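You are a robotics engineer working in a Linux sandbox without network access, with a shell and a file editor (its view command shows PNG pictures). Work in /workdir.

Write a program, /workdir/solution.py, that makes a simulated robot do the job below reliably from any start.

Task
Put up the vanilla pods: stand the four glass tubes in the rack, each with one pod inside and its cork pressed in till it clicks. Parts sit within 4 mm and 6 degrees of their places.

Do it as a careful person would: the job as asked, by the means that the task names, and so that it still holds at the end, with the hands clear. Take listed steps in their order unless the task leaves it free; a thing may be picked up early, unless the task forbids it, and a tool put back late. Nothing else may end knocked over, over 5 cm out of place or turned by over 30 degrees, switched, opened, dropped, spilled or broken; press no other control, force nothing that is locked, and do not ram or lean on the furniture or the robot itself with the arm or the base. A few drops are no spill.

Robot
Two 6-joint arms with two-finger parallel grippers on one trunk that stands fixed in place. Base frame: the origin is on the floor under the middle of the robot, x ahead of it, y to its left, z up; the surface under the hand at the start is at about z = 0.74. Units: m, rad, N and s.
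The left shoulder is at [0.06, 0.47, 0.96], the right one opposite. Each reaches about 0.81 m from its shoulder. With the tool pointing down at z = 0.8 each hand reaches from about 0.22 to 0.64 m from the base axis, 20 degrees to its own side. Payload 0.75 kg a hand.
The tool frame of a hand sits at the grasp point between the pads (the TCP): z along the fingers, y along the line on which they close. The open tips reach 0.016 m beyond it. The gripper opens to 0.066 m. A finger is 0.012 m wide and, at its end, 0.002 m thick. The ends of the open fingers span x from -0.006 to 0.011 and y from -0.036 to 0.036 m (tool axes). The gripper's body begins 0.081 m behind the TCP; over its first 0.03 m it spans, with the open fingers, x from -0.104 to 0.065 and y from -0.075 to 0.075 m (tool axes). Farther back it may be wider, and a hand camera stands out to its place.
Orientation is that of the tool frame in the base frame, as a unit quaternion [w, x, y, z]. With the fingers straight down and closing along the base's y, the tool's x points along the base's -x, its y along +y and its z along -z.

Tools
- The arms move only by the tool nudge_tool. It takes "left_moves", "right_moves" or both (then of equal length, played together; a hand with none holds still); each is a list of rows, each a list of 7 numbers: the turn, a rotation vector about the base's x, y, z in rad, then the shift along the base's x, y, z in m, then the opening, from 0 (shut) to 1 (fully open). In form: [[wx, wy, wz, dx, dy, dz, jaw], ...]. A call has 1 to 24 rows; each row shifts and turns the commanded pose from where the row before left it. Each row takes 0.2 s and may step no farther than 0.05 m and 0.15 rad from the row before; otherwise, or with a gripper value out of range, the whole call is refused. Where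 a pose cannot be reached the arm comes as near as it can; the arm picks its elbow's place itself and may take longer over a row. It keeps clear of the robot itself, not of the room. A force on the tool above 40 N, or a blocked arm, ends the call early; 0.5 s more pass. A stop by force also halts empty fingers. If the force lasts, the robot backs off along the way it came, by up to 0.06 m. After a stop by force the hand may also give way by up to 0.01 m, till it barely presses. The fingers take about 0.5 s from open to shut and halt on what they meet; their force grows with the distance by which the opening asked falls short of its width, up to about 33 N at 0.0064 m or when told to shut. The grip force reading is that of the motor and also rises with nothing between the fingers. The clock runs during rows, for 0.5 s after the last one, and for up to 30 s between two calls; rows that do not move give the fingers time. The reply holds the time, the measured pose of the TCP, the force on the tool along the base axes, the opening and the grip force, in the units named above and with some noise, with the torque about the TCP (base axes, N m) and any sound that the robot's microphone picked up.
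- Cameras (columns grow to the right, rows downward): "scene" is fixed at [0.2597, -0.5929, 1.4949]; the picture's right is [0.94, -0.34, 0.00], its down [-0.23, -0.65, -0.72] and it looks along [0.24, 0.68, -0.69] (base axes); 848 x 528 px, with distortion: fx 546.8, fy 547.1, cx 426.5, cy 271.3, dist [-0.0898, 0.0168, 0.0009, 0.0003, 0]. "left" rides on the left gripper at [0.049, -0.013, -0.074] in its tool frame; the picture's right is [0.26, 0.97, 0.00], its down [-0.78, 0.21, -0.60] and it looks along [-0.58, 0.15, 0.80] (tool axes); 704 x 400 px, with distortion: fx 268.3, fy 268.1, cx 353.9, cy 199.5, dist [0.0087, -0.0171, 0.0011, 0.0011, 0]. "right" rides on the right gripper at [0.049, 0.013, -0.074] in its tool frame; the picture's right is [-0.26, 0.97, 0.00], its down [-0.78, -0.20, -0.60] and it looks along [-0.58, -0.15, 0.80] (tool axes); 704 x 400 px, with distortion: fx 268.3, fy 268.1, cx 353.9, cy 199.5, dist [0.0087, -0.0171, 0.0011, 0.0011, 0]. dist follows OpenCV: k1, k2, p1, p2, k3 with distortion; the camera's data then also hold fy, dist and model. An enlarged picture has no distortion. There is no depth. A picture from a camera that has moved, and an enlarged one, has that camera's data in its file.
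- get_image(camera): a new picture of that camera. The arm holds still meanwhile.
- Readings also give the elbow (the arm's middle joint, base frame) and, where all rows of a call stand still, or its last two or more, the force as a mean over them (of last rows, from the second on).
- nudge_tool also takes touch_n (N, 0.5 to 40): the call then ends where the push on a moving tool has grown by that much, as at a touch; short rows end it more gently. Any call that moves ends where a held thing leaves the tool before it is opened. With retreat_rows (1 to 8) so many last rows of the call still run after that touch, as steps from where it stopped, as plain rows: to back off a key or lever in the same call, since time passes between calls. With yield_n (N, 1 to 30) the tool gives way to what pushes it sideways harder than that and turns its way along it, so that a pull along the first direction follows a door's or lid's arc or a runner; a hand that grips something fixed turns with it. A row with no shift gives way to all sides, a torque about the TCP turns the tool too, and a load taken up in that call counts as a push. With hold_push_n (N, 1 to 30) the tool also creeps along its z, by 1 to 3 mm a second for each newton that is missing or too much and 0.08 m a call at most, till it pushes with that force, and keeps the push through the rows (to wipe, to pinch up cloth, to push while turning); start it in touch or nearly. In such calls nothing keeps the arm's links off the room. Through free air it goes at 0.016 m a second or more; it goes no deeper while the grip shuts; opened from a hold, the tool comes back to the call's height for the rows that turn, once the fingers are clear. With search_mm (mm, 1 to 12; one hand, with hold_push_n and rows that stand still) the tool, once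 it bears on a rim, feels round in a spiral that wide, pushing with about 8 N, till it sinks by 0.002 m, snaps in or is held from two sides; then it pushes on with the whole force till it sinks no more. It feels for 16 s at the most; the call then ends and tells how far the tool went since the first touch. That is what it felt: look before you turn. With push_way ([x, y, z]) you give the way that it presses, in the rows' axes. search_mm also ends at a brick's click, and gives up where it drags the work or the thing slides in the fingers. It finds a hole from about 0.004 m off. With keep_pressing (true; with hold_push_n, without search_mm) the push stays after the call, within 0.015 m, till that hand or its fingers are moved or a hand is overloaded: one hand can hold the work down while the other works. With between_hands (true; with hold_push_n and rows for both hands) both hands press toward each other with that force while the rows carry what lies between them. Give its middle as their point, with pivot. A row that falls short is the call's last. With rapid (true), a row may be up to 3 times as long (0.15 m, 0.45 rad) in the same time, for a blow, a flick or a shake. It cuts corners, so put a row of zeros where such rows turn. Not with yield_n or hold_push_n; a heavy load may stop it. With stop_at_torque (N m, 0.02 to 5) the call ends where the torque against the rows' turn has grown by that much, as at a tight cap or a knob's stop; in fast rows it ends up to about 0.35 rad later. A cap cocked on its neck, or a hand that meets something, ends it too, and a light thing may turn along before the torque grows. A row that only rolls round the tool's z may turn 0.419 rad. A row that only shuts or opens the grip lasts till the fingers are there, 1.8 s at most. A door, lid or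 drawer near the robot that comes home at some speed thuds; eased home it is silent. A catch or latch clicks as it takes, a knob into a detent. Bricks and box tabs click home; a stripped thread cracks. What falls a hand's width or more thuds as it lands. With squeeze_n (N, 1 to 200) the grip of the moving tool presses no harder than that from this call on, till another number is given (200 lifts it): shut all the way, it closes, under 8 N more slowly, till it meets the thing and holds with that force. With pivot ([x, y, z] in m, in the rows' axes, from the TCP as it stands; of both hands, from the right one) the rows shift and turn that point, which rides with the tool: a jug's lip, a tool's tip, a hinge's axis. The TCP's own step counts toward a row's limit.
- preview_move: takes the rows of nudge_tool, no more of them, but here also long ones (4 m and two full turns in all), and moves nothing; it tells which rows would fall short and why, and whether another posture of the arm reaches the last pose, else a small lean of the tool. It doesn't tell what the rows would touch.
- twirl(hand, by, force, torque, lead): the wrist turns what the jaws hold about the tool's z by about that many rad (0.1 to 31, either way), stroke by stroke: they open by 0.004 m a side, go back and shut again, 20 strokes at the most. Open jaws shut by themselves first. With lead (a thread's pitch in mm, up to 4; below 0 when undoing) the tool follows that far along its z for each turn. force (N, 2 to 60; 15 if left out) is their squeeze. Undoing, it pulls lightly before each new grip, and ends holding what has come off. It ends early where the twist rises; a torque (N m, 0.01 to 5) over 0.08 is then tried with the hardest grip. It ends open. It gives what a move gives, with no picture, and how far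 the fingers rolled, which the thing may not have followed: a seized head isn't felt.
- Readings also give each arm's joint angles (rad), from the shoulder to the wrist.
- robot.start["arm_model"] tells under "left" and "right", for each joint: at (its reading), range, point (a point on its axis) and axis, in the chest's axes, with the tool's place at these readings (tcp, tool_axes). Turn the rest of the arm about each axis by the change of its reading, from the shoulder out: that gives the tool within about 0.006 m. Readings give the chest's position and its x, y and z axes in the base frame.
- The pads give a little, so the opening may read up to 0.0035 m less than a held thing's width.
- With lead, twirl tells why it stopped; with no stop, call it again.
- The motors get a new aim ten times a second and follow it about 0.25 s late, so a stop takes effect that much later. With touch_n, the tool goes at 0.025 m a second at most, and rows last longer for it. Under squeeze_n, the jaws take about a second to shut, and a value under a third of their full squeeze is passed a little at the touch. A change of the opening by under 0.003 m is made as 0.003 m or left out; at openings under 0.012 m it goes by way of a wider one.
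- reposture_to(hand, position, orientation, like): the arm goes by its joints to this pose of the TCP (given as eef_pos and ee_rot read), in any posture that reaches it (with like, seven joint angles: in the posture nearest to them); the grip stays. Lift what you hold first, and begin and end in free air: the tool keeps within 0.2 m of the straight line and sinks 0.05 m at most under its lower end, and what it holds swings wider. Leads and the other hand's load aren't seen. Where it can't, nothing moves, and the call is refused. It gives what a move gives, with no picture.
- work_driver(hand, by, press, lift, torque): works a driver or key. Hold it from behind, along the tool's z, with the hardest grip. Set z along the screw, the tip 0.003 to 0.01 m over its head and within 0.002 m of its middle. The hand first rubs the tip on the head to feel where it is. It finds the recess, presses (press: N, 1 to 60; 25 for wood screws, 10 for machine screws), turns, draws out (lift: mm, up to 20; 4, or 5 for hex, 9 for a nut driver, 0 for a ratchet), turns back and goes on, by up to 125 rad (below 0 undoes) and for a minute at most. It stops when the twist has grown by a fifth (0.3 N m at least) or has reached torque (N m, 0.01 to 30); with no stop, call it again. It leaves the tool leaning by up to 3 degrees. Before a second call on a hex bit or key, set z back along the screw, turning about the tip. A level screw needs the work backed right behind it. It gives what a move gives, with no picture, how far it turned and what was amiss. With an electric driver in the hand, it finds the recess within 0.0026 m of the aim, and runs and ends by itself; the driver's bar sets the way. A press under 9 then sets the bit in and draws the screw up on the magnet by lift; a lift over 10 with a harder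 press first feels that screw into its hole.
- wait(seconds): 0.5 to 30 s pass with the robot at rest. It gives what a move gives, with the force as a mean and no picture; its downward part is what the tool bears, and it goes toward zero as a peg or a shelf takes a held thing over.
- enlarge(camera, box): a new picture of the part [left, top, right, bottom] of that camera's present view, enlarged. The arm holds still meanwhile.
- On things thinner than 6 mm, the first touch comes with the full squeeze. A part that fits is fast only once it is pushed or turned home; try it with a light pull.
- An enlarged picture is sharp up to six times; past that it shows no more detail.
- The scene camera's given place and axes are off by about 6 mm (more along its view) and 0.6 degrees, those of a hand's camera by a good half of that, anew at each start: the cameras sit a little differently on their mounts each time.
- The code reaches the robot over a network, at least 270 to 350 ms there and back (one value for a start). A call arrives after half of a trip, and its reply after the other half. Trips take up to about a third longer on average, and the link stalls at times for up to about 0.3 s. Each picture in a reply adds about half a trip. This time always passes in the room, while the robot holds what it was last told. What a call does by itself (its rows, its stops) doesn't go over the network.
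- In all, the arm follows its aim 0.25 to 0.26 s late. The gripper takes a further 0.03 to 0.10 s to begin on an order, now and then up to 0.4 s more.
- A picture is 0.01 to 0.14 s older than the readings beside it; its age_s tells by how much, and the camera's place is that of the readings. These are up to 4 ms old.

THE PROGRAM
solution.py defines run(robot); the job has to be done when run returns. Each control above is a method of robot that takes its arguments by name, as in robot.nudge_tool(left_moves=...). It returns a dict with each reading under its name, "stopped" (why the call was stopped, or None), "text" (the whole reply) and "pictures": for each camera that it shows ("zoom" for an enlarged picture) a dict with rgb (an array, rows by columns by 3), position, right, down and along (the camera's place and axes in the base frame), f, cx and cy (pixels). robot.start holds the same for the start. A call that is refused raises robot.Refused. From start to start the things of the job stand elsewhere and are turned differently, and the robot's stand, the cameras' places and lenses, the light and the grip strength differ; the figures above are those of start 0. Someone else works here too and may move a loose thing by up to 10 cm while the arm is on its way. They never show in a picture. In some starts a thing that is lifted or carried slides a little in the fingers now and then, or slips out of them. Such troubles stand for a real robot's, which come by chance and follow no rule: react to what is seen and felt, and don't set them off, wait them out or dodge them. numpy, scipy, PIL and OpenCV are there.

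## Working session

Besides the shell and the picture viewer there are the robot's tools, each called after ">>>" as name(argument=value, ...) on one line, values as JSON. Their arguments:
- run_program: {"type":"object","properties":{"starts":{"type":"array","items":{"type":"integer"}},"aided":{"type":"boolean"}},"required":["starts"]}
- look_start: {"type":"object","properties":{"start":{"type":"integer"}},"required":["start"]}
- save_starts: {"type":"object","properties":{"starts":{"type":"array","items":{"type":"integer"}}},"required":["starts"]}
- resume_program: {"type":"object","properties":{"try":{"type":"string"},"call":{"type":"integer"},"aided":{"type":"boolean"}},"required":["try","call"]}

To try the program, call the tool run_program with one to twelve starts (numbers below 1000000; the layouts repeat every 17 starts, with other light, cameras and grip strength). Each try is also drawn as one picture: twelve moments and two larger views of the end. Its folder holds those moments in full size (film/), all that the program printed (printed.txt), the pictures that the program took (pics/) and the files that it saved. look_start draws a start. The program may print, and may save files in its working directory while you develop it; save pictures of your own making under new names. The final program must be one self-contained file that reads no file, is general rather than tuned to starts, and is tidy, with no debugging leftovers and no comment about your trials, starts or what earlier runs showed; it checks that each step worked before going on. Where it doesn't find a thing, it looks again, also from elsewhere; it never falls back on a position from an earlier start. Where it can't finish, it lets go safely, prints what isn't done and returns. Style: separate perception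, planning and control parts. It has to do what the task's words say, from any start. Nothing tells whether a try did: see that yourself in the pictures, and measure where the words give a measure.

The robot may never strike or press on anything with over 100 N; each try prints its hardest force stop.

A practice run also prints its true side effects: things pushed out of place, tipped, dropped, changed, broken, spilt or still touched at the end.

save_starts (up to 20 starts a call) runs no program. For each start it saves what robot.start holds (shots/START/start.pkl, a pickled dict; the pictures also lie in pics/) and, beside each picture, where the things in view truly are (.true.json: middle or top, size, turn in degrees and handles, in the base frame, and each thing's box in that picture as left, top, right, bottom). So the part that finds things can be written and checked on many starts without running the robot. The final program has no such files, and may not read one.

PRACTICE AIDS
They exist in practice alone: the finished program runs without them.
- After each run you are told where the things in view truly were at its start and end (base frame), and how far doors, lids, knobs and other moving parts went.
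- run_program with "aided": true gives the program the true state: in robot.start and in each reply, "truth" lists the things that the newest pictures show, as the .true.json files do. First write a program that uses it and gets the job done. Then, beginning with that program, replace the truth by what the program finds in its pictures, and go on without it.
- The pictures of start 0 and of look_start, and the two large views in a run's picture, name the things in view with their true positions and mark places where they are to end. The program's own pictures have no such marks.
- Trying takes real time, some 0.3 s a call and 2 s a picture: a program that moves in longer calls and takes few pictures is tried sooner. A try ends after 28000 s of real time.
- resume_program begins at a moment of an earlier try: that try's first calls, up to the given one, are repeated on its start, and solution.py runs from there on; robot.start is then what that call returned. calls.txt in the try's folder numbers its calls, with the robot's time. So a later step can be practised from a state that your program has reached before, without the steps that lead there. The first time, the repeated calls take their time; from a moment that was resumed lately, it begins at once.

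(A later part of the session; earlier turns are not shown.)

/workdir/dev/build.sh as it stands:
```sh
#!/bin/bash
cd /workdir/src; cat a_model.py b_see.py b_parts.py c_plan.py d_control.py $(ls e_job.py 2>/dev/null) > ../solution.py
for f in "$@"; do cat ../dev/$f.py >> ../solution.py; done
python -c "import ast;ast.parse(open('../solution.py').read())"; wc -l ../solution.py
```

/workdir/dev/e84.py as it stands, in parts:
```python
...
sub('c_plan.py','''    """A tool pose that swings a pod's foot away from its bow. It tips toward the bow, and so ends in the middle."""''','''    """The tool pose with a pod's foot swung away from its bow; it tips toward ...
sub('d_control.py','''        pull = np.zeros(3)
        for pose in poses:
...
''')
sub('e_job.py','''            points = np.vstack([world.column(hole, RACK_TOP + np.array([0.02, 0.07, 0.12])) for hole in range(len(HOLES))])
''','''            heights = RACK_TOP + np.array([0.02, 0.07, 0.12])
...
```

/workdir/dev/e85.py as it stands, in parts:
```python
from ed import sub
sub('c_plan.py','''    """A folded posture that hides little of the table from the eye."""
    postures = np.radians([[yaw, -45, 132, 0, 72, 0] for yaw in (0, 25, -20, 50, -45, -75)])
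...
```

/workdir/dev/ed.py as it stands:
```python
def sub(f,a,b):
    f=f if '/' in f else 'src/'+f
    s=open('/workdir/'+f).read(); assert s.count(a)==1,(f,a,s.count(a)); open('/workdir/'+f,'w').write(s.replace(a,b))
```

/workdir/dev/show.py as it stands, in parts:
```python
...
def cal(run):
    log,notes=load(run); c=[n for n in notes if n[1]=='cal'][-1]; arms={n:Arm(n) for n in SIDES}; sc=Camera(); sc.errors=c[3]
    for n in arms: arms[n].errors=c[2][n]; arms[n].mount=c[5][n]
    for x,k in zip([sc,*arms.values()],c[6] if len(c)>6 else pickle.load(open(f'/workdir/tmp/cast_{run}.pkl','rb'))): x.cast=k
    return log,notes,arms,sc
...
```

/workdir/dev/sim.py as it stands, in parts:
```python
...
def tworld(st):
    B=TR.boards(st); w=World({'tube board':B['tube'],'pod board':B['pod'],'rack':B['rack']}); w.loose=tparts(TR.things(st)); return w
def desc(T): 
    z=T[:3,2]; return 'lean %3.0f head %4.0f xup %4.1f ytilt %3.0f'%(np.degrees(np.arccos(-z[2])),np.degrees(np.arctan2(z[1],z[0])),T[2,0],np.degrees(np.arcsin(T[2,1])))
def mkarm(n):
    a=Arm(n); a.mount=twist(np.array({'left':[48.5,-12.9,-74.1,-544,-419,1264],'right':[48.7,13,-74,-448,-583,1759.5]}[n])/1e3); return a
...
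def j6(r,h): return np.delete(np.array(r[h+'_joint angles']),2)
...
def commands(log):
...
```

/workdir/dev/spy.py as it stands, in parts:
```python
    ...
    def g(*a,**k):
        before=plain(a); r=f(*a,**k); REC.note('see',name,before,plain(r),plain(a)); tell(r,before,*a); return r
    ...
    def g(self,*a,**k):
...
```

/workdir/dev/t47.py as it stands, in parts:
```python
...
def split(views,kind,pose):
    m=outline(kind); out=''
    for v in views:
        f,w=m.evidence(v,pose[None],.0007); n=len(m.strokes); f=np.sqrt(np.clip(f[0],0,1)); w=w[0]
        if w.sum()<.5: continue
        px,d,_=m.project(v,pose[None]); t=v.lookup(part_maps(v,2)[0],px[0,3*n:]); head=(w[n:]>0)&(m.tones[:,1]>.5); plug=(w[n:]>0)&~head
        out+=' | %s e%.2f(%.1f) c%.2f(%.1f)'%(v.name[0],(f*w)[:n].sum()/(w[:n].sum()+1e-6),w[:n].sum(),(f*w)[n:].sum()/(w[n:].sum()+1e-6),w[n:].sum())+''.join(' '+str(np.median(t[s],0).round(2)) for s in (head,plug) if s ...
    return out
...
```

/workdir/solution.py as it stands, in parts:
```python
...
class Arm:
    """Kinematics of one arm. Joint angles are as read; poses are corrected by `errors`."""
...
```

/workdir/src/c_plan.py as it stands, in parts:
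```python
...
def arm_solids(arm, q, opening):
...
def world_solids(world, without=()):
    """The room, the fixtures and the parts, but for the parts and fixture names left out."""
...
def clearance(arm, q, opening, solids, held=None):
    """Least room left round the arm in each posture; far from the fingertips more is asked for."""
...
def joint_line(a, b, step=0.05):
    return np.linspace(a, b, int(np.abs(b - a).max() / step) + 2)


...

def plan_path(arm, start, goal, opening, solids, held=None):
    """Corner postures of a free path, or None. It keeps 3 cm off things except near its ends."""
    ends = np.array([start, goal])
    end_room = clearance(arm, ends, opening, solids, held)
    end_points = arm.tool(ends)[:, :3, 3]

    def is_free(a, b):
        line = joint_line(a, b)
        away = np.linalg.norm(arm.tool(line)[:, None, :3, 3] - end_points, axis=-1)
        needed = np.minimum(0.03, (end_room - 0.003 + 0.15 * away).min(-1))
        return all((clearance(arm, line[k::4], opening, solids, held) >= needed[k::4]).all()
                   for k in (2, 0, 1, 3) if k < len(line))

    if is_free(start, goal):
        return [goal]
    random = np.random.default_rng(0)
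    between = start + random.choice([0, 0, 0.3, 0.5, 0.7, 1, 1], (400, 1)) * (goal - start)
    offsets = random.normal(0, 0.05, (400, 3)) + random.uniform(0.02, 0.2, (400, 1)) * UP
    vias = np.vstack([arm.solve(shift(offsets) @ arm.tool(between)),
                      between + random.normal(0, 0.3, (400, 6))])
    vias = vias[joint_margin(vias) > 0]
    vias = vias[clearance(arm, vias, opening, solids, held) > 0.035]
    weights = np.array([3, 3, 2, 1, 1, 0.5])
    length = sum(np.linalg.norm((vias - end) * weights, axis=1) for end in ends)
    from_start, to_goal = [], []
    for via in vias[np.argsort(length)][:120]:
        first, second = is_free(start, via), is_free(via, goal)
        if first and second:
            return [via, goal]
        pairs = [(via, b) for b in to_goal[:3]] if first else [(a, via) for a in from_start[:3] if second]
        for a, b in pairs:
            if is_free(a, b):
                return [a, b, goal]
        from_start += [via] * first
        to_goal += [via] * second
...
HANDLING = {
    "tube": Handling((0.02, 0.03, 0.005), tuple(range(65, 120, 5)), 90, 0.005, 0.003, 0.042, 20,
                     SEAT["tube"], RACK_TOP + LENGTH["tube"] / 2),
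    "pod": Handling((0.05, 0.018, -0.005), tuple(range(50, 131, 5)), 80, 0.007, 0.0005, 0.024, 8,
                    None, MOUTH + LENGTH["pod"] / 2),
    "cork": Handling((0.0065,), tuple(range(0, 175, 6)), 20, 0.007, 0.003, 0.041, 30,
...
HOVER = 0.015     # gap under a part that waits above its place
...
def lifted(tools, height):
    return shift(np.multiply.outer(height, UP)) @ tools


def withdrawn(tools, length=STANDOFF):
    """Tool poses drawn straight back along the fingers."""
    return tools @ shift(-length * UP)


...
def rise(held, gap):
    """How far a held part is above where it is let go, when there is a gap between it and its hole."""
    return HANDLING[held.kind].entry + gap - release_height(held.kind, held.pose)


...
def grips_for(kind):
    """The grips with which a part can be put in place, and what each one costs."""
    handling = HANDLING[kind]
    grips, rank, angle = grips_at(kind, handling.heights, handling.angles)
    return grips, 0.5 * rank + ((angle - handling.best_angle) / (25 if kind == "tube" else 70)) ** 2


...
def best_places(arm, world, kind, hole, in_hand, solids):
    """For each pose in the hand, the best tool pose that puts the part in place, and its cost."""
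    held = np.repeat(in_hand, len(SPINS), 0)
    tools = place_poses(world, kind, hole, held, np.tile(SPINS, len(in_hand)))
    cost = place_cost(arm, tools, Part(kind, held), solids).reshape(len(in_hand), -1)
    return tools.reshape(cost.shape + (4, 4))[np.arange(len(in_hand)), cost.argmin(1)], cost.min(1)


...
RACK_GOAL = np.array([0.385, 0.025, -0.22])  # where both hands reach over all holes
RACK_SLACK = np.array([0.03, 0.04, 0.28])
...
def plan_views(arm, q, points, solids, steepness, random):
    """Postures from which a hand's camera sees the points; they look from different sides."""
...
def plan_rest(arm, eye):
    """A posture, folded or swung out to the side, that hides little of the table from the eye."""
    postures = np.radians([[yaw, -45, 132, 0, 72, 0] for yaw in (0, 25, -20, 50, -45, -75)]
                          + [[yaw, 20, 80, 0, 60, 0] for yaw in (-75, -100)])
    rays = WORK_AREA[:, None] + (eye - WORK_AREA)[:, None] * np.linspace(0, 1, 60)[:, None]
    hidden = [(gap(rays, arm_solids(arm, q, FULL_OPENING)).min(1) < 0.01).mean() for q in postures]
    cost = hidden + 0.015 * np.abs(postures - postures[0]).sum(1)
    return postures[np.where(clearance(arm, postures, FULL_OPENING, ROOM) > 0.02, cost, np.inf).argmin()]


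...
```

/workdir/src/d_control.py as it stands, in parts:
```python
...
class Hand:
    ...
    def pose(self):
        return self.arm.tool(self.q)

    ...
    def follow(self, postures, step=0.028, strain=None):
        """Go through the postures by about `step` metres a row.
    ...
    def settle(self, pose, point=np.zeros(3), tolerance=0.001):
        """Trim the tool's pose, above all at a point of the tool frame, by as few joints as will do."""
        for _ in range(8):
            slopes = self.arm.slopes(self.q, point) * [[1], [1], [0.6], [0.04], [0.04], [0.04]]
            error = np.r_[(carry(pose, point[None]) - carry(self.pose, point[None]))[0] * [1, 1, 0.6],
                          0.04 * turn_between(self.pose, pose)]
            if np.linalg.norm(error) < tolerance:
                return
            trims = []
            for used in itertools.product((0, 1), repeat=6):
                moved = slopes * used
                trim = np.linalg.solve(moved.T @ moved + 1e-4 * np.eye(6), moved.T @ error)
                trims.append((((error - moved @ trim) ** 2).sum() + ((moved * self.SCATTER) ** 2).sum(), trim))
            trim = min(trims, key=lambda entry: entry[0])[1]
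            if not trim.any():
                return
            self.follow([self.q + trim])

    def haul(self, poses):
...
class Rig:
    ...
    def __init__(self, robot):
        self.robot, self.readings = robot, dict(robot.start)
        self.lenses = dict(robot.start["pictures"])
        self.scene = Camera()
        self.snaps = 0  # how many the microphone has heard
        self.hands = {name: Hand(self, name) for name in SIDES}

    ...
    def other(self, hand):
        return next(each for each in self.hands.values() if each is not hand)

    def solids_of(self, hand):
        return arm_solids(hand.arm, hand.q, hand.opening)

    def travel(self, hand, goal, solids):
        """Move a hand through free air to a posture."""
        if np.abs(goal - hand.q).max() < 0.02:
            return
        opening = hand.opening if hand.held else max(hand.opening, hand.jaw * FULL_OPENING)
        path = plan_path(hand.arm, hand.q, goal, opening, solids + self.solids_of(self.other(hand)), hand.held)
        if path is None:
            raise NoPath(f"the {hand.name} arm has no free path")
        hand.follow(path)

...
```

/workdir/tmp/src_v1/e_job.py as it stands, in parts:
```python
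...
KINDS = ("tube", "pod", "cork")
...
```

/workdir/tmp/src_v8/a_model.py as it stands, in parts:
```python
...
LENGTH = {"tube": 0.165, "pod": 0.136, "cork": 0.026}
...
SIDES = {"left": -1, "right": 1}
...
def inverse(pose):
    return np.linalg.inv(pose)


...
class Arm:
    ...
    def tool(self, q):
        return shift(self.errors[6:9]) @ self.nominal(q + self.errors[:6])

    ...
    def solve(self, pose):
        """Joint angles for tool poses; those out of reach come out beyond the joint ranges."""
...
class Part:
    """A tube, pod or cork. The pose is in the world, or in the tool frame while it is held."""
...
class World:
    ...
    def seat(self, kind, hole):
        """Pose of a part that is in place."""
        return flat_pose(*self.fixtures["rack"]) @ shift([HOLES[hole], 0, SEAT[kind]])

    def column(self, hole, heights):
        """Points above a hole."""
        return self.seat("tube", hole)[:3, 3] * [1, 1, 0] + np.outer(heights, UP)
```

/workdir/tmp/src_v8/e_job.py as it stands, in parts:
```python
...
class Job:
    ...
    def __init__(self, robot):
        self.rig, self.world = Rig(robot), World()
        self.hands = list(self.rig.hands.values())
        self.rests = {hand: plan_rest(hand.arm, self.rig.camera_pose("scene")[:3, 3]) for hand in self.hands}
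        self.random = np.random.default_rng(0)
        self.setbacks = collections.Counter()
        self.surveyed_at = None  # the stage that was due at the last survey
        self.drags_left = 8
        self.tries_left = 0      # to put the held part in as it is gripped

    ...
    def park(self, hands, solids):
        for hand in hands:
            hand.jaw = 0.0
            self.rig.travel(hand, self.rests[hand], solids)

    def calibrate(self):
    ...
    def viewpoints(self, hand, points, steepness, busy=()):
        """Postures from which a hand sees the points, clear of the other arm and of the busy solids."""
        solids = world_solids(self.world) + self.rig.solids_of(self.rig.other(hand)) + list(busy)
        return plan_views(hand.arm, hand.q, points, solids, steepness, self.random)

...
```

```bash
cd /workdir/dev; cat > e86.py <<'EOF'
from ed import sub
sub('e_job.py','''        for hand in hands:
            hand.jaw = 0.0
            self.rig.travel(hand, self.rests[hand], solids)
''','''        """Take the hands to their rests; where the other arm bars the way, it goes to its own rest first."""
        for hand in hands:
            hand.jaw = 0.0
            try:
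                self.rig.travel(hand, self.rests[hand], solids)
            except NoPath:
                for each in (self.rig.other(hand), hand):
                    self.rig.travel(each, self.rests[each], solids)
''')
sub('c_plan.py','def plan_path(arm, start, goal, opening, solids, held=None):','def plan_path(arm, start, goal, opening, solids, held, random):')
sub('c_plan.py','''    random = np.random.default_rng(0)
    between =''','''    between =''')
sub('d_control.py','''        path = plan_path(hand.arm, hand.q, goal, opening, solids + self.solids_of(self.other(hand)), hand.held)
''','''        solids = solids + self.solids_of(self.other(hand))
        path = plan_path(hand.arm, hand.q, goal, opening, solids, hand.held, self.random)
''')
sub('d_control.py','''        self.snaps = 0  #''','''        self.random = np.random.default_rng(0)
        self.snaps = 0  #''')
sub('e_job.py','''        self.random = np.random.default_rng(0)
''','')
sub('e_job.py','steepness, self.random)','steepness, self.rig.random)')
sub('d_control.py','''        for _ in range(8):
            slopes =''','''        before = np.zeros(6)
        for _ in range(8):
            slopes =''')
sub('d_control.py','''            self.follow([self.q + trim])
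''','''            overshot = error @ before < -0.5 * before @ before
            self.follow([self.q + (trim / 2 if overshot else trim)])
            before = error
''')
EOF
python e86.py; grep -n "plan_path" *.py | head; cat > t91.py <<'EOF'
from sim import *
import collections
arms={n:mkarm(n) for n in SIDES}; rng=np.random.default_rng(int(sys.argv[1])); H=collections.Counter(); t0=time.time()
while time.time()-t0<400:
    st=int(rng.integers(17)); w=tworld(st); w.fixtures['rack']=RACK_GOAL+RACK_SLACK*rng.normal(0,.45,3)
    kind=rng.choice(['tube','pod','cork','cork']); hole=int(rng.integers(4)); hn,wn=('left','right') if kind=='tube' else ('right','left')
    if rng.random()<.15: hn,wn=wn,hn
    order=sorted(range(4),key=lambda h:-w.seat('tube',h)[0,3]); k=KINDS.index(kind)
    w.filled=[set(KINDS[:k+(order.index(h)<order.index(hole))]) for h in range(4)]; w.loose=[p for p in w.loose if KINDS.index(p.kind)>=k]
    A,B=arms[hn],arms[wn]; g,c=grips_for(kind); j=rng.choice(len(g),p=np.exp(-c)/np.exp(-c).sum()); held=Part(kind,inverse(g[j]))
    tools,cost=best_places(A,w,kind,hole,held.pose[None],world_solids(w))
    if not np.isfinite(cost[0]): continue
    place=tools[0]; hover=lifted(place,rise(held,HOVER)); entry=HANDLING[kind].entry-LENGTH[kind]/2
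    points=w.column(hole,np.r_[entry-.03*(kind!='tube'),entry+.004,entry+HOVER+np.linspace(0,.8,4)*LENGTH[kind]])
    busy=[s for t in (hover,place,withdrawn(place)) for s in arm_solids(A,A.solve(t),.04)]
    rest={'left':np.radians([0,-45,132,0,72,0]),'right':np.radians([[-75,-45,132,0,72,0],[-100,20,80,0,60,0],[50,-45,132,0,72,0]][rng.integers(3)])}
    P=plan_views(B,rest[wn],points,world_solids(w)+busy,.4,rng); w.filled[hole].add(kind); S=world_solids(w); qa=A.solve(withdrawn(place))
    for n,qb in enumerate(P[:3]):
        go=lambda X,q,Y,qy,o:plan_path(X,q,rest[X.name],o,S+arm_solids(Y,qy,.038),None,rng) is not None
        first=(go(A,qa,B,qb,.038),go(B,qb,A,qa,0)); second=(first[0] or go(A,qa,B,rest[wn],.038),first[1] or go(B,qb,A,rest[hn],0))
        H[first,second]+=1
        if not any(first) or not all(second): print(st,kind,hole,hn,n,first,second,qa.round(2),qb.round(2),flush=True)
print(H)
EOF
(python t91.py 1 > ../tmp/o1.txt 2>&1 &); python t91.py 2 > ../tmp/o2.txt 2>&1; sleep 8; tail -n 12 ../tmp/o1.txt ../tmp/o2.txt
```

```text
e86.py:14:sub('c_plan.py','def plan_path(arm, start, goal, opening, solids, held=None):','def plan_path(arm, start, goal, opening, solids, held, random):')
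e86.py:17:sub('d_control.py','''        path = plan_path(hand.arm, hand.q, goal, opening, solids + self.solids_of(self.other(hand)), hand.held)
e86.py:19:        path = plan_path(hand.arm, hand.q, goal, opening, solids, hand.held, self.random)
t68.py:14:        print(np.degrees(q).round(),'head %.0f dist %.2f slope %.0f'%(np.degrees(np.arctan2(d[1],d[0])),np.linalg.norm(d),np.degrees(np.arcsin(-unit(d)[2]))),'room',clearance(wa,q,0,S2).round(3),'path',(lambda p:p and len(p))(plan_path(wa,P[0],q,0,S2)),'%.1fs'%(time.time()-t0))
trouble.py:18:        path=plan_path(hand.arm,hand.q,hand.arm.solve(lifted(place,rise(hand.held,HOVER))),hand.opening,world_solids(self.world)+self.rig.solids_of(self.rig.other(hand)),hand.held)
==> ../tmp/o1.txt <==
2 cork 0 right 1 (False, True) (False, True) [ 1.53  0.33  1.8  -1.33  0.85  1.89] [0.6  0.62 1.24 0.9  1.8  1.98]
2 cork 0 right 2 (False, True) (False, True) [ 1.53  0.33  1.8  -1.33  0.85  1.89] [0.52 0.49 1.62 1.06 1.55 0.98]
4 cork 0 right 2 (False, True) (False, True) [ 1.51  0.33  1.9  -1.55  0.87  2.1 ] [0.46 0.49 1.88 1.38 1.46 0.78]
4 cork 0 right 0 (False, True) (False, True) [ 1.53  0.36  1.86 -1.61  0.78  2.08] [ 0.51  0.07  2.15  1.26  1.04 -0.9 ]

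==> ../tmp/o2.txt <==
Counter({((True, True), (True, True)): 440, ((True, False), (True, True)): 7})
```

```bash
cd /workdir/dev; sleep 5; tail -n 2 ../tmp/o1.txt; cat > t92.py <<'EOF'
from sim import *
A=mkarm('right'); rng=np.random.default_rng(0)
w=tworld(2); w.fixtures['rack']=RACK_GOAL.copy(); w.filled=[set(KINDS) for h in range(4)]; w.loose=[]
S=world_solids(w)
for q in ([1.53,0.33,1.8,-1.33,0.85,1.89],[1.51,0.33,1.9,-1.55,0.87,2.1],[1.53,0.36,1.86,-1.61,0.78,2.08]):
    q=np.array(q); print(A.tool(q)[:3,3],desc(A.tool(q)))
    for r in np.radians([[0,-45,132,0,72,0],[-75,-45,132,0,72,0],[-100,20,80,0,60,0],[50,-45,132,0,72,0]]):
        print('  ',[(lambda p:p and len(p))(plan_path(A,q,r,.038,S,None,rng)) for _ in range(3)],(1e3*clearance(A,joint_line(q,r,.15),.038,S)).round().astype(int))
EOF
python t92.py
```

```text
4 cork 0 right 0 (False, True) (False, True) [ 1.53  0.36  1.86 -1.61  0.78  2.08] [ 0.51  0.07  2.15  1.26  1.04 -0.9 ]
Counter({((True, True), (True, True)): 365, ((False, True), (False, True)): 4, ((True, False), (True, True)): 4, ((False, True), (True, True)): 2})
[0.2259 0.0246 0.9651] lean  60 head   30 xup -0.9 ytilt   0
   [1, 1, 1] [ 56  47  87 128 164 197 195 192 174 155 138 123 110  98]
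   [1, 1, 1] [ 56  38  79 112 152 197 197 197 196 195 195 183 170 157 145 134 124 115 106  98]
   [2, 2, 2] [ 56  18  42  56  79 115 167 170 179 194 193 192 193 193 194 196 168 132 115 113 118 123 129]
   [1, 1, 1] [ 56  61  75 103 135 167 193 192 174 155 138 123 110  98]
[0.242  0.0107 0.9593] lean  66 head   30 xup -0.9 ytilt   0
   [1, 1, 1] [ 49  45  84 114 146 182 189 189 185 170 154 140 127 116 106  98]
   [1, 1, 1] [ 49  47  80 114 158 190 190 189 189 189 187 174 162 150 139 129 120 112 104  98]
   [2, 2, 2] [ 49  29  44  60  91 131 168 165 181 187 186 186 185 186 187 189 153 121 110 109 115 121 129]
   [1, 1, 1] [ 49  50  69  98 129 157 178 189 185 170 154 140 127 116 106  98]
[0.2212 0.041  0.9569] lean  66 head   37 xup -0.9 ytilt  -0
   [1, 1, 1] [ 52  35  69 110 144 184 191 190 185 169 151 135 121 108  98]
   [2, 2, 3] [ 52  24  65 101 143 192 192 191 191 190 190 184 171 158 145 134 124 114 105  98]
   [2, 2, 2] [ 52   6  28  45  72 112 166 167 180 191 190 189 188 189 189 191 160 125 111 110 115 122 129]
   [1, 1, 1] [ 52  53  60  85 118 150 180 190 185 169 151 135 121 108  98]
```

```bash
cd /workdir/dev; cat > e87.py <<'EOF'
from ed import sub
sub('c_plan.py','''    for via in vias[np.argsort(length)][:120]:
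''','''    for via in [*vias[np.argsort(length)][:120], folded(start[0]), folded(goal[0]), folded(0)]:
''')
sub('c_plan.py','''def plan_path(''','''def folded(yaw):
    """The posture with the hand drawn up in front of the shoulder."""
    return np.r_[yaw, np.radians([-45, 132, 0, 72, 0])]


def plan_path(''')
sub('c_plan.py','''    postures = np.radians([[yaw, -45, 132, 0, 72, 0] for yaw in (0, 25, -20, 50, -45, -75)]
                          + [[yaw, 20, 80, 0, 60, 0] for yaw in (-75, -100)])
''','''    postures = np.vstack([*map(folded, np.radians([0, 25, -20, 50, -45, -75])),
                          np.radians([[yaw, 20, 80, 0, 60, 0] for yaw in (-75, -100)])])
''')
sub('dev/trouble.py','self.rig.other(hand)),hand.held)','self.rig.other(hand)),hand.held,self.rig.random)')
sub('dev/t91.py',"rng.normal(0,.45,3)","rng.normal(0,.6,3)")
sub('dev/t91.py',"[rng.integers(3)]","[rng.choice([0,1,1,1,2])]")
EOF
python e87.py; (python t91.py 1 > ../tmp/o1.txt 2>&1 &); python t91.py 3 > ../tmp/o2.txt 2>&1; sleep 20; tail -n 8 ../tmp/o1.txt ../tmp/o2.txt; cat trouble.py
```

```text
==> ../tmp/o1.txt <==
Counter({((True, True), (True, True)): 382, ((True, False), (True, True)): 5})

==> ../tmp/o2.txt <==
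Counter({((True, True), (True, True)): 316, ((True, False), (True, True)): 10, ((False, True), (True, True)): 1})


# ---- dev: drop parts on purpose
CAP=14; COUNT=collections.Counter(); DROPS={}
_fetch=Job.fetch
def fetch(self,kind,hole):
    if not DROPS:
        rnd=np.random.default_rng(int(1e4*abs(self.rig.robot.start['left_eef_pos'][0]))+int(self.rig.robot.start['pictures']['scene']['f']*100))
        for kind_,counts,shares in (('pod',(2,5),[.45,.6,.7,.85]),('tube',(int(rnd.integers(1,5)),),[0,.3,.6,.85]),('cork',(int(rnd.integers(1,3)),int(rnd.integers(4,6))),[0,0,.3,.6,.85])):
            for n in counts: DROPS[kind_,n]=float(rnd.choice(shares))
        print(DROPS)
    _fetch(self,kind,hole); COUNT[kind]+=1
    share=DROPS.get((kind,COUNT[kind]))
    if share is None: return
    hand=next(h for h in self.hands if h.held); place=self.plan_place(hand,hole)
    if share>0 and place is not None:
        self.make_room(hand,place)
        path=plan_path(hand.arm,hand.q,hand.arm.solve(lifted(place,rise(hand.held,HOVER))),hand.opening,world_solids(self.world)+self.rig.solids_of(self.rig.other(hand)),hand.held,self.rig.random)
        if path is not None:
            c=[hand.q]+path; line=np.vstack([joint_line(a,b) for a,b in zip(c,c[1:])]); hand.follow(line[1:int(share*len(line))+2])
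    say('DROP',kind,share,mm(hand.pose[:3,3])); hand.grip(.04); hand.grip(0); self.check_hold(hand)
Job.fetch=fetch
```

```bash
cd /workdir; cat runs/0{16,17,18,19,20,21,22,23,24,25}_*/printed.txt | grep "^Setback" | sed 's/stopped in row [0-9]* //' | cut -c1-130 | sort | uniq -c | sort -rn; grep -l "refused\|out of reach\|no straight" runs/0{16,17,18,19,20,21,22,23,24,25}_*/printed.txt; awk 'length>120' src/*.py
```

```text
     56 Setback: there is no place to lay the pod down.
     45 Setback: the part slipped out of the fingers.
     28 Setback: no pod is within reach.
     26 Setback: the pod is not where it was seen.
     20 Setback: no loose tube is in sight.
     17 Setback: the cork is not where it was seen.
     14 Setback: the place is not seen where it was.
     12 Setback: the left arm has no free path.
      9 Setback: no cork is within reach.
      7 Setback: the fingers met something on their way.
      5 Setback: there is no place to lay the cork down.
      5 Setback: the right arm stopped: (right hand): the force on the tool passed its limit at 40 N (the readings are from after the stop
      5 Setback: the pod is not within reach.
      5 Setback: the fingers did not get hold.
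      4 Setback: the left arm stopped: (left hand): the held thing left the tool; the commanded pose is now the measured one.
      3 Setback: the right arm stopped: (right hand): the held thing left the tool; the commanded pose is now the measured one.
      3 Setback: the pod cannot be put in as it is held.
      3 Setback: no tube is within reach.
      2 Setback: the tube is not where it was seen.
      2 Setback: the tube cannot be put in as it is held.
      2 Setback: the right arm stopped: out of reach.
      2 Setback: the rack is not where it was seen.
      2 Setback: the cork is seen in a new place each time.
      1 Setback: the tube is not seen in its place.
      1 Setback: the pod is not seen in its place.
      1 Setback: the cork is not within reach.
      1 Setback: the cork is not seen in its place.
      1 Setback: the cork cannot be put in as it is held.
      1 Setback: no loose cork is in sight.
runs/016_start11/printed.txt
runs/016_start3/printed.txt
runs/021_start52/printed.txt
```

```bash
cd /workdir; for k in "no place to lay" "no pod is within" "no loose tube" "place is not seen" "out of reach"; do echo "$k: $(grep -c "$k" runs/0{16,17,18,19,20,21,22,23,24,25}_*/printed.txt | grep -v ':0' | sed 's#runs/##; s#/printed.txt##' | tr '\n' ' ')"; done; for d in runs/02[0-3]_*; do echo "$(basename $d) $(grep -c DROP $d/spy.txt) drops $(grep -c Setback $d/printed.txt) setbacks $(grep -c 'Not done' $d/printed.txt) notdone"; done; grep -B5 -A3 "out of reach" runs/021_start52/spy.txt | cut -c1-200
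```

```text
no place to lay: 017_start0:28 017_start9:28 020_start47:7 
no pod is within: 019_start20:2 019_start29:3 019_start34:4 020_start35:5 020_start40:3 020_start42:2 020_start43:3 021_start42:1 021_start43:2 021_start47:2 021_start52:2 024_start75:1 
no loose tube: 018_start14:4 020_start43:2 021_start40:6 021_start51:6 024_start72:3 
place is not seen: 017_start0:4 017_start9:4 018_start14:1 020_start47:4 020_start51:1 
out of reach: 016_start3:1 021_start52:2 
020_start35 2 drops 8 setbacks 3 notdone
020_start38 2 drops 2 setbacks 0 notdone
020_start40 1 drops 5 setbacks 0 notdone
020_start42 2 drops 8 setbacks 3 notdone
020_start43 2 drops 12 setbacks 3 notdone
020_start47 2 drops 14 setbacks 0 notdone
020_start49 2 drops 2 setbacks 0 notdone
020_start51 2 drops 14 setbacks 0 notdone
021_start35 5 drops 11 setbacks 3 notdone
021_start40 3 drops 10 setbacks 4 notdone
021_start42 5 drops 11 setbacks 3 notdone
021_start43 4 drops 13 setbacks 3 notdone
021_start47 4 drops 10 setbacks 3 notdone
021_start51 4 drops 10 setbacks 4 notdone
021_start52 5 drops 14 setbacks 3 notdone
022_start54 0 drops 1 setbacks 0 notdone
022_start56 0 drops 0 setbacks 0 notdone
022_start57 0 drops 1 setbacks 0 notdone
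022_start60 0 drops 1 setbacks 0 notdone
022_start65 0 drops 4 setbacks 0 notdone
022_start66 0 drops 0 setbacks 0 notdone
022_start68 0 drops 0 setbacks 0 notdone
023_start35 0 drops 1 setbacks 0 notdone
023_start38 0 drops 0 setbacks 0 notdone
023_start42 0 drops 3 setbacks 0 notdone
023_start57 0 drops 2 setbacks 0 notdone
023_start65 0 drops 0 setbacks 0 notdone
658   world rack [ 0.387  0.045 -0.204] [-0.5 0.0] t|tp|tp|tp
658     pod 0.38 err[-0.9 -0.2 0.9] tilt 91/90
658     cork 0.57 err[0.2 -0.2 0.3] tilt 180/180; 0.49 err[-0.2 0.4 -0.5] tilt 1/0; 0.43 err[-0.1 0.6 -0.3] tilt 0/0; 0.42 err[-0.0 0.7 -0.8] tilt 1/3
658 fetch pod 0 t=1755 cpu=306
658 search pod t=1755 cpu=306
676 SETBACK in search the right arm stopped: out of reach
676 survey t=1827 cpu=312
681   rack [-0.0 0.0 -0.2]
693     hole 0 tube 0.53 cork 0.00 shadow ['l 0.05', 'l 0.05']
--
693   world rack [ 0.387  0.045 -0.204] [-0.5 0.1] t|tp|tp|tp
693     pod 0.38 err[-1.9 -0.1 0.9] tilt 89/90
693     cork 0.58 err[0.3 -0.0 0.0] tilt 180/180; 0.52 err[-0.2 0.2 0.1] tilt 1/0; 0.44 err[0.0 0.5 -0.7] tilt 0/0; 0.41 err[-0.2 0.6 -1.0] tilt 2/3
693 fetch pod 0 t=1861 cpu=331
693 search pod t=1861 cpu=331
711 SETBACK in search the right arm stopped: out of reach
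711 survey t=1933 cpu=338
716   rack [-0.0 -0.1 -0.3]
728     hole 0 tube 0.54 cork 0.00 shadow ['l 0.06', 'l 0.05']
```

```bash
cd /workdir/dev; python - <<'EOF'
from show import *
log,notes,arms,sc=cal('021_start52')
for i in (674,675,676,710,711):
    n,kw,r=log[i]
    if n=='enlarge': continue
    print(i,n,len(kw.get('right_moves',[])),j6(r,'right').round(2),arms['right'].tool(j6(r,'right'))[:3,3],[l[:330] for l in r['text'].split('\n') if not l.startswith(('t:','left_','right_','chest'))])
C=commands(log); print(C[675]['right'],C[676]['right'])
EOF
diff ../runs/021_start52/solution.py ../solution.py | grep -n "joint_line\|JOINT_\|joint_margin" | head; grep -n "def joint_margin" -A6 ../src/a_model.py
```

```text
675 nudge_tool 23 [ 0.66 -0.26  2.55  0.19  1.33 -0.24] [ 0.1314 -0.3672  0.8908] ["right joints allow a turn about the tool's z of: [3.316, -2.793]"]
676 nudge_tool 22 [ 0.66 -0.26  2.55  0.18  1.33 -0.21] [ 0.1323 -0.3693  0.8908] ["right hand out of reach, approached as far as the arm can: row 1 (row 1: the arm would meet the robot's body; short by 0.003 m and 0.052 rad)", "right joints allow a turn about the tool's z of: [3.142, 0.0]"]
710 nudge_tool 23 [ 0.65 -0.23  2.54  0.2   1.32 -0.25] [ 0.1318 -0.3652  0.8885] ["right joints allow a turn about the tool's z of: [3.316, -2.793]"]
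711 nudge_tool 22 [ 0.68 -0.25  2.55  0.17  1.32 -0.19] [ 0.1337 -0.3676  0.8887] ["right hand out of reach, approached as far as the arm can: row 2 (row 2: the arm would meet the robot's body; short by 0.006 m and 0.087 rad)", "right joints allow a turn about the tool's z of: [3.142, 0.0]"]
[ 0.6584 -0.2555  2.5518  0.1942  1.3191 -0.2468] [ 1.6559 -0.4696  2.6311 -0.752   1.1764  2.0619]
86:>         stretch = np.exp(-np.abs(q[..., 2].min(1) - JOINT_LOW[2]) / 0.2)  # it makes the joints' friction read as force
186:<             c=[hand.q]+path; line=np.vstack([joint_line(a,b) for a,b in zip(c,c[1:])]); hand.follow(line[1:int(share*len(line))+2])
235:def joint_margin(q):
236-    return np.minimum(q - JOINT_LOW, JOINT_HIGH - q).min(-1)
237-
238-
239-@dataclass(eq=False)
240-class Part:
241-    """A tube, pod or cork. The pose is in the world, or in the tool frame while it is held."""
```

```bash
cd /workdir; grep -c "Arm(name).shoulder" runs/021_start52/solution.py; cp -r src tmp/src_v9; dev/build.sh spy rec; grep -n "^CAP" dev/spy.py
```

```text
0
2491 ../solution.py
6:CAP=12; G=np.eye(4); SPY=open('spy.txt','w')
```

>>> run_program(starts=[80,82,83,84,85,86,87,88])

```text
start 80: the program ran to its end; ended at 1726 s after 674 calls; force stops 0; side effects: none; picture: runs/026_start80/film.png
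truly, at the start (base frame, m): tube rack middle [0.529, 0.074, 0.769], turned -98.0 degrees; glass tube middle [0.59, 0.443, 0.767], turned 91.0 degrees; glass tube middle [0.591, 0.387, 0.767], turned 91.0 degrees; glass tube middle [0.593, 0.324, 0.767], turned 91.0 degrees; glass tube middle [0.594, 0.264, 0.767], turned 91.0 degrees; whole vanilla pod middle [0.608, -0.12, 0.764], turned 85.0 degrees; whole vanilla pod middle [0.604, -0.172, 0.764], turned 85.0 degrees; whole vanilla pod middle [0.599, -0.223, 0.764], turned 85.0 degrees; whole vanilla pod middle [0.594, -0.275, 0.764], turned 85.0 degrees; cork middle [0.507, -0.097, 0.762], turned -11.0 degrees; cork middle [0.476, -0.19, 0.762], turned 112.0 degrees; cork middle [0.614, -0.023, 0.753], turned 78.0 degrees; cork middle [0.431, -0.08, 0.754], turned 77.0 degrees; tube board middle [0.592, 0.355, 0.751], turned -89.0 degrees
truly, at the end (base frame, m): tube rack middle [0.39, 0.028, 0.769], turned -19.0 degrees; glass tube middle [0.464, 0.003, 0.84], turned 11.0 degrees; glass tube middle [0.414, 0.02, 0.84], turned -19.0 degrees; glass tube middle [0.365, 0.036, 0.84], turned -6.0 degrees; glass tube middle [0.316, 0.053, 0.84], turned -7.0 degrees; whole vanilla pod middle [0.314, 0.055, 0.83], turned 155.0 degrees; whole vanilla pod middle [0.362, 0.038, 0.83], turned 139.0 degrees; whole vanilla pod middle [0.411, 0.022, 0.83], turned 177.0 degrees; whole vanilla pod middle [0.46, 0.002, 0.83], turned 166.0 degrees; cork middle [0.414, 0.02, 0.924], turned -11.0 degrees; cork middle [0.464, 0.003, 0.924], turned 67.0 degrees; cork middle [0.316, 0.053, 0.924], turned 7.0 degrees; cork middle [0.365, 0.036, 0.924], turned -115.0 degrees
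All four tubes stand in the rack, each with a pod inside and its cork clicked in.

start 82: the program ran to its end; ended at 2879 s after 943 calls; force stops 0; side effects: none; picture: runs/026_start82/film.png
truly, at the start (base frame, m): tube rack middle [0.547, 0.226, 0.769], turned -167.0 degrees; glass tube middle [0.605, 0.539, 0.767], turned 88.0 degrees; glass tube middle [0.603, 0.483, 0.767], turned 88.0 degrees; glass tube middle [0.6, 0.42, 0.767], turned 88.0 degrees; glass tube middle [0.598, 0.36, 0.767], turned 88.0 degrees; whole vanilla pod middle [0.569, -0.011, 0.764], turned 98.0 degrees; whole vanilla pod middle [0.576, -0.063, 0.764], turned 98.0 degrees; whole vanilla pod middle [0.584, -0.114, 0.764], turned 98.0 degrees; whole vanilla pod middle [0.591, -0.166, 0.764], turned 98.0 degrees; cork middle [0.493, 0.092, 0.754], turned -59.0 degrees; cork middle [0.658, -0.216, 0.752], turned -129.0 degrees; cork middle [0.476, -0.11, 0.762], turned -157.0 degrees; cork middle [0.468, -0.185, 0.763], turned -82.0 degrees; pod board middle [0.546, -0.095, 0.753], turned -82.0 degrees
truly, at the end (base frame, m): tube rack middle [0.383, 0.08, 0.769], turned -175.0 degrees; glass tube middle [0.305, 0.072, 0.84], turned -8.0 degrees; glass tube middle [0.46, 0.086, 0.84], turned -20.0 degrees; glass tube middle [0.356, 0.077, 0.84], turned 6.0 degrees; glass tube middle [0.408, 0.082, 0.84], turned 4.0 degrees; whole vanilla pod middle [0.306, 0.075, 0.83], turned 85.0 degrees; whole vanilla pod middle [0.353, 0.078, 0.83], turned 158.0 degrees; whole vanilla pod middle [0.407, 0.085, 0.83], turned 141.0 degrees; whole vanilla pod middle [0.458, 0.09, 0.83], turned 139.0 degrees; cork middle [0.531, 0.032, 0.754], turned -56.0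 degrees; cork middle [0.356, 0.077, 0.924], turned 21.0 degrees; cork middle [0.46, 0.086, 0.924], turned 168.0 degrees; cork middle [0.408, 0.082, 0.924], turned -111.0 degrees
Setback: no pod is within reach.
Setback: no cork is within reach.
Setback: no cork is within reach.
Setback: no cork is within reach.
Setback: no cork is within reach.
Setback: no cork is within reach.
Setback: no cork is within reach.
Not done: cork at hole 1.
Not done: click at hole 1.

start 83: the program ran to its end; ended at 1559 s after 644 calls; force stops 0; side effects: none; picture: runs/026_start83/film.png
truly, at the start (base frame, m): tube rack middle [0.553, 0.071, 0.769], turned 26.0 degrees; glass tube middle [0.604, 0.445, 0.767], turned 80.0 degrees; glass tube middle [0.594, 0.389, 0.767], turned 80.0 degrees; glass tube middle [0.583, 0.327, 0.767], turned 80.0 degrees; glass tube middle [0.573, 0.268, 0.767], turned 80.0 degrees; whole vanilla pod middle [0.597, -0.115, 0.764], turned 93.0 degrees; whole vanilla pod middle [0.6, -0.167, 0.764], turned 93.0 degrees; whole vanilla pod middle [0.603, -0.219, 0.764], turned 93.0 degrees; whole vanilla pod middle [0.606, -0.271, 0.764], turned 93.0 degrees; cork middle [0.494, -0.129, 0.762], turned 104.0 degrees; cork middle [0.475, -0.175, 0.763], turned -87.0 degrees; cork middle [0.45, -0.261, 0.762], turned 22.0 degrees; cork middle [0.482, -0.323, 0.752], turned -154.0 degrees; pod board middle [0.567, -0.196, 0.753], turned -87.0 degrees; tube board middle [0.589, 0.358, 0.751], turned -100.0 degrees
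truly, at the end (base frame, m): tube rack middle [0.408, 0.035, 0.769], turned -10.0 degrees; glass tube middle [0.382, 0.039, 0.84], turned -5.0 degrees; glass tube middle [0.485, 0.021, 0.84], turned -10.0 degrees; glass tube middle [0.433, 0.03, 0.84], turned 4.0 degrees; glass tube middle [0.331, 0.047, 0.84], turned -8.0 degrees; whole vanilla pod middle [0.328, 0.05, 0.83], turned 143.0 degrees; whole vanilla pod middle [0.378, 0.039, 0.83], turned 178.0 degrees; whole vanilla pod middle [0.43, 0.032, 0.83], turned 172.0 degrees; whole vanilla pod middle [0.481, 0.021, 0.83], turned 176.0 degrees; cork middle [0.485, 0.021, 0.924], turned -165.0 degrees; cork middle [0.382, 0.039, 0.924], turned -4.0 degrees; cork middle [0.433, 0.03, 0.924], turned -45.0 degrees; cork middle [0.331, 0.047, 0.924], turned -21.0 degrees
All four tubes stand in the rack, each with a pod inside and its cork clicked in.

start 84: the program ran to its end; ended at 1817 s after 689 calls; force stops 0; side effects: none; picture: runs/026_start84/film.png
truly, at the start (base frame, m): tube rack middle [0.567, 0.02, 0.769], turned -119.0 degrees; glass tube middle [0.558, 0.393, 0.767], turned 90.0 degrees; glass tube middle [0.558, 0.337, 0.767], turned 90.0 degrees; glass tube middle [0.558, 0.273, 0.767], turned 90.0 degrees; glass tube middle [0.558, 0.213, 0.767], turned 90.0 degrees; whole vanilla pod middle [0.599, -0.173, 0.764], turned 94.0 degrees; whole vanilla pod middle [0.603, -0.225, 0.764], turned 94.0 degrees; whole vanilla pod middle [0.607, -0.276, 0.764], turned 94.0 degrees; whole vanilla pod middle [0.61, -0.328, 0.764], turned 94.0 degrees; cork middle [0.476, -0.16, 0.762], turned 80.0 degrees; cork middle [0.45, -0.241, 0.762], turned -88.0 degrees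; cork middle [0.46, -0.292, 0.762], turned -12.0 degrees; cork middle [0.575, -0.417, 0.753], turned -7.0 degrees; tube board middle [0.558, 0.305, 0.751], turned -90.0 degrees
truly, at the end (base frame, m): tube rack middle [0.391, 0.032, 0.769], turned 173.0 degrees; glass tube middle [0.469, 0.023, 0.84], turned 8.0 degrees; glass tube middle [0.416, 0.028, 0.84], turned -19.0 degrees; glass tube middle [0.365, 0.034, 0.84], turned -8.0 degrees; glass tube middle [0.313, 0.04, 0.84], turned -16.0 degrees; whole vanilla pod middle [0.466, 0.025, 0.83], turned 164.0 degrees; whole vanilla pod middle [0.362, 0.032, 0.83], turned -175.0 degrees; whole vanilla pod middle [0.312, 0.044, 0.83], turned 104.0 degrees; whole vanilla pod middle [0.414, 0.026, 0.83], turned -177.0 degrees; cork middle [0.469, 0.023, 0.924], turned 28.0 degrees; cork middle [0.365, 0.034, 0.924], turned 174.0 degrees; cork middle [0.416, 0.028, 0.924], turned -95.0 degrees; cork middle [0.313, 0.04, 0.924], turned 111.0 degrees
All four tubes stand in the rack, each with a pod inside and its cork clicked in.

start 85: the program ran to its end; ended at 1897 s after 726 calls; force stops 0; side effects: none; picture: runs/026_start85/film.png
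truly, at the start (base frame, m): tube rack middle [0.553, 0.194, 0.769], turned 176.0 degrees; glass tube middle [0.566, 0.492, 0.767], turned 95.0 degrees; glass tube middle [0.571, 0.436, 0.767], turned 95.0 degrees; glass tube middle [0.576, 0.373, 0.767], turned 95.0 degrees; glass tube middle [0.582, 0.313, 0.767], turned 95.0 degrees; whole vanilla pod middle [0.61, -0.067, 0.764], turned 90.0 degrees; whole vanilla pod middle [0.61, -0.119, 0.764], turned 90.0 degrees; whole vanilla pod middle [0.611, -0.171, 0.764], turned 90.0 degrees; whole vanilla pod middle [0.611, -0.223, 0.764], turned 90.0 degrees; cork middle [0.461, -0.047, 0.762], turned 89.0 degrees; cork middle [0.562, -0.309, 0.753], turned 109.0 degrees; cork middle [0.486, -0.096, 0.762], turned 75.0 degrees; cork middle [0.486, -0.224, 0.763], turned -90.0 degrees; pod board middle [0.576, -0.146, 0.753], turned -90.0 degrees; tube board middle [0.573, 0.405, 0.751], turned -85.0 degrees
truly, at the end (base frame, m): tube rack middle [0.399, 0.054, 0.769], turned 173.0 degrees; glass tube middle [0.477, 0.044, 0.84], turned 11.0 degrees; glass tube middle [0.425, 0.05, 0.84], turned -15.0 degrees; glass tube middle [0.374, 0.056, 0.84], turned -4.0 degrees; glass tube middle [0.322, 0.062, 0.84], turned -8.0 degrees; whole vanilla pod middle [0.32, 0.064, 0.829], turned 144.0 degrees; whole vanilla pod middle [0.37, 0.056, 0.83], turned 166.0 degrees; whole vanilla pod middle [0.421, 0.051, 0.83], turned 170.0 degrees; whole vanilla pod middle [0.475, 0.041, 0.83], turned -103.0 degrees; cork middle [0.425, 0.05, 0.924], turned 17.0 degrees; cork middle [0.322, 0.062, 0.924], turned 52.0 degrees; cork middle [0.477, 0.044, 0.924], turned 35.0 degrees; cork middle [0.374, 0.056, 0.924], turned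 -129.0 degrees; tube board middle [0.573, 0.405, 0.751], turned -85.0 degrees
Setback: the left arm stopped: stopped in row 14 (left hand): the arm was blocked; the commanded pose is now the measured one.
Setback: the cork is not where it was seen.
All four tubes stand in the rack, each with a pod inside and its cork clicked in.

start 86: the program ran to its end; ended at 2403 s after 734 calls; force stops 0; side effects: none; picture: runs/026_start86/film.png
truly, at the start (base frame, m): tube rack middle [0.557, 0.077, 0.769], turned -141.0 degrees; glass tube middle [0.578, 0.442, 0.767], turned 86.0 degrees; glass tube middle [0.574, 0.386, 0.767], turned 86.0 degrees; glass tube middle [0.569, 0.323, 0.767], turned 86.0 degrees; glass tube middle [0.564, 0.263, 0.767], turned 86.0 degrees; whole vanilla pod middle [0.603, -0.121, 0.764], turned 90.0 degrees; whole vanilla pod middle [0.603, -0.173, 0.764], turned 90.0 degrees; whole vanilla pod middle [0.603, -0.225, 0.764], turned 90.0 degrees; whole vanilla pod middle [0.603, -0.277, 0.764], turned 90.0 degrees; cork middle [0.501, -0.047, 0.753], turned -90.0 degrees; cork middle [0.477, -0.254, 0.762], turned -15.0 degrees; cork middle [0.581, -0.321, 0.753], turned 97.0 degrees; cork middle [0.452, -0.32, 0.753], turned -175.0 degrees; pod board middle [0.568, -0.2, 0.753], turned -90.0 degrees
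truly, at the end (base frame, m): tube rack middle [0.387, 0.045, 0.769], turned 168.0 degrees; glass tube middle [0.578, 0.441, 0.767], turned 86.0 degrees; glass tube middle [0.575, 0.384, 0.767], turned 87.0 degrees; glass tube middle [0.569, 0.322, 0.767], turned 86.0 degrees; glass tube middle [0.565, 0.263, 0.767], turned 88.0 degrees; whole vanilla pod middle [0.603, -0.121, 0.764], turned 90.0 degrees; whole vanilla pod middle [0.603, -0.173, 0.764], turned 90.0 degrees; whole vanilla pod middle [0.603, -0.225, 0.764], turned 90.0 degrees; whole vanilla pod middle [0.603, -0.277, 0.764], turned 90.0 degrees; cork middle [0.501, -0.047, 0.753], turned -90.0 degrees; cork middle [0.477, -0.254, 0.762], turned -15.0 degrees; cork middle [0.581, -0.321, 0.753], turned 97.0 degrees; cork middle [0.452, -0.32, 0.753], turned -175.0 degrees
Setback: the tube is not where it was seen.
Setback: the tube is not where it was seen.
Setback: the tube is not where it was seen.
Setback: the tube is not where it was seen.
Setback: the tube is not where it was seen.
Setback: the tube is not where it was seen.
Setback: the tube is not where it was seen.
Setback: the fingers did not get hold.
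Setback: the fingers did not get hold.
Setback: the tube is not where it was seen.
Setback: the tube is not where it was seen.
Setback: the tube is not where it was seen.
Not done: tube at hole 4.
Not done: tube at hole 3.
Not done: tube at hole 2.
Not done: tube at hole 1.
Not done: pod at hole 4.
Not done: pod at hole 3.
Not done: pod at hole 2.
Not done: pod at hole 1.
Not done: cork at hole 4.
Not done: cork at hole 3.
Not done: cork at hole 2.
Not done: cork at hole 1.
Not done: click at hole 4.
Not done: click at hole 3.
Not done: click at hole 2.
Not done: click at hole 1.
Traceback (most recent call last):
  File "solution.py", line 2442, in g
    try: r=f(self,*a,**k)
           ~^^^^^^^^^^^^^
  File "solution.py", line 2122, in fetch
    pick = self.approach(hand, part, pick, hole)
  File "solution.py", line 2103, in approach
    raise Setback(f"the {part.kind} is not where it was seen")
<run_path>.Setback: the tube is not where it was seen

During handling of the above exception, another exception occurred:

Traceback (most recent call last):
  File "solution.py", line 2489, in run
    try: _run(REC)
         ~~~~^^^^^
  File "solution.py", line 2359, in run
    job.work()
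    ~~~~~~~~^^
  File "solution.py", line 2333, in work
    while self.advance():
          ~~~~~~~~~~~~^^
  File "solution.py", line 2322, in advance
    self.fetch(stage, hole)
    ~~~~~~~~~~^^^^^^^^^^^^^
  File "solution.py", line 2445, in g
    if sum(self.setbacks.values())>=CAP: raise RuntimeError('dev cap')
                                         ^^^^^^^^^^^^^^^^^^^^^^^^^^^^^
RuntimeError: dev cap

start 87: the program ran to its end; ended at 1910 s after 737 calls; force stops 0; side effects: none; picture: runs/026_start87/film.png
truly, at the start (base frame, m): tube rack middle [0.554, -0.02, 0.769], turned -16.0 degrees; glass tube middle [0.56, 0.391, 0.767], turned 87.0 degrees; glass tube middle [0.557, 0.335, 0.767], turned 87.0 degrees; glass tube middle [0.554, 0.271, 0.767], turned 87.0 degrees; glass tube middle [0.551, 0.211, 0.767], turned 87.0 degrees; whole vanilla pod middle [0.612, -0.165, 0.764], turned 93.0 degrees; whole vanilla pod middle [0.615, -0.217, 0.764], turned 93.0 degrees; whole vanilla pod middle [0.617, -0.269, 0.764], turned 93.0 degrees; whole vanilla pod middle [0.62, -0.321, 0.764], turned 93.0 degrees; cork middle [0.507, -0.121, 0.754], turned -1.0 degrees; cork middle [0.386, -0.178, 0.753], turned -72.0 degrees; cork middle [0.515, -0.237, 0.762], turned -71.0 degrees; cork middle [0.409, -0.279, 0.753], turned -12.0 degrees; tube board middle [0.555, 0.303, 0.751], turned -93.0 degrees
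truly, at the end (base frame, m): tube rack middle [0.395, 0.028, 0.769], turned -13.0 degrees; glass tube middle [0.471, 0.01, 0.84], turned 18.0 degrees; glass tube middle [0.421, 0.022, 0.84], turned -13.0 degrees; glass tube middle [0.319, 0.046, 0.84], turned -15.0 degrees; glass tube middle [0.369, 0.033, 0.84], turned -6.0 degrees; whole vanilla pod middle [0.315, 0.048, 0.83], turned 155.0 degrees; whole vanilla pod middle [0.366, 0.035, 0.83], turned 136.0 degrees; whole vanilla pod middle [0.417, 0.022, 0.83], turned -177.0 degrees; whole vanilla pod middle [0.467, 0.011, 0.83], turned 176.0 degrees; cork middle [0.421, 0.022, 0.924], turned 68.0 degrees; cork middle [0.369, 0.033, 0.924], turned 60.0 degrees; cork middle [0.471, 0.01, 0.924], turned 11.0 degrees; cork middle [0.319, 0.046, 0.924], turned 102.0 degrees
All four tubes stand in the rack, each with a pod inside and its cork clicked in.

start 88: the program ran to its end; ended at 1871 s after 734 calls; force stops 0; side effects: none; picture: runs/026_start88/film.png
truly, at the start (base frame, m): tube rack middle [0.617, 0.069, 0.769], turned 65.0 degrees; glass tube middle [0.574, 0.447, 0.767], turned 94.0 degrees; glass tube middle [0.579, 0.391, 0.767], turned 94.0 degrees; glass tube middle [0.583, 0.327, 0.767], turned 94.0 degrees; glass tube middle [0.588, 0.267, 0.767], turned 94.0 degrees; whole vanilla pod middle [0.6, -0.121, 0.764], turned 93.0 degrees; whole vanilla pod middle [0.603, -0.173, 0.764], turned 93.0 degrees; whole vanilla pod middle [0.605, -0.225, 0.764], turned 93.0 degrees; whole vanilla pod middle [0.608, -0.277, 0.764], turned 93.0 degrees; cork middle [0.437, -0.285, 0.753], turned -165.0 degrees; cork middle [0.447, -0.18, 0.762], turned 147.0 degrees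; cork middle [0.481, -0.233, 0.763], turned -87.0 degrees; cork middle [0.526, -0.368, 0.753], turned 173.0 degrees; pod board middle [0.569, -0.202, 0.753], turned -87.0 degrees
truly, at the end (base frame, m): tube rack middle [0.393, 0.022, 0.769], turned -10.0 degrees; glass tube middle [0.47, 0.008, 0.84], turned 11.0 degrees; glass tube middle [0.419, 0.017, 0.84], turned -18.0 degrees; glass tube middle [0.367, 0.027, 0.84], turned -4.0 degrees; glass tube middle [0.316, 0.036, 0.84], turned -3.0 degrees; whole vanilla pod middle [0.313, 0.038, 0.83], turned 149.0 degrees; whole vanilla pod middle [0.364, 0.029, 0.83], turned 145.0 degrees; whole vanilla pod middle [0.415, 0.017, 0.83], turned 170.0 degrees; whole vanilla pod middle [0.466, 0.007, 0.83], turned -170.0 degrees; cork middle [0.419, 0.017, 0.924], turned 28.0 degrees; cork middle [0.47, 0.008, 0.924], turned -139.0 degrees; cork middle [0.367, 0.027, 0.924], turned -125.0 degrees; cork middle [0.316, 0.036, 0.924], turned -109.0 degrees
All four tubes stand in the rack, each with a pod inside and its cork clicked in.
```

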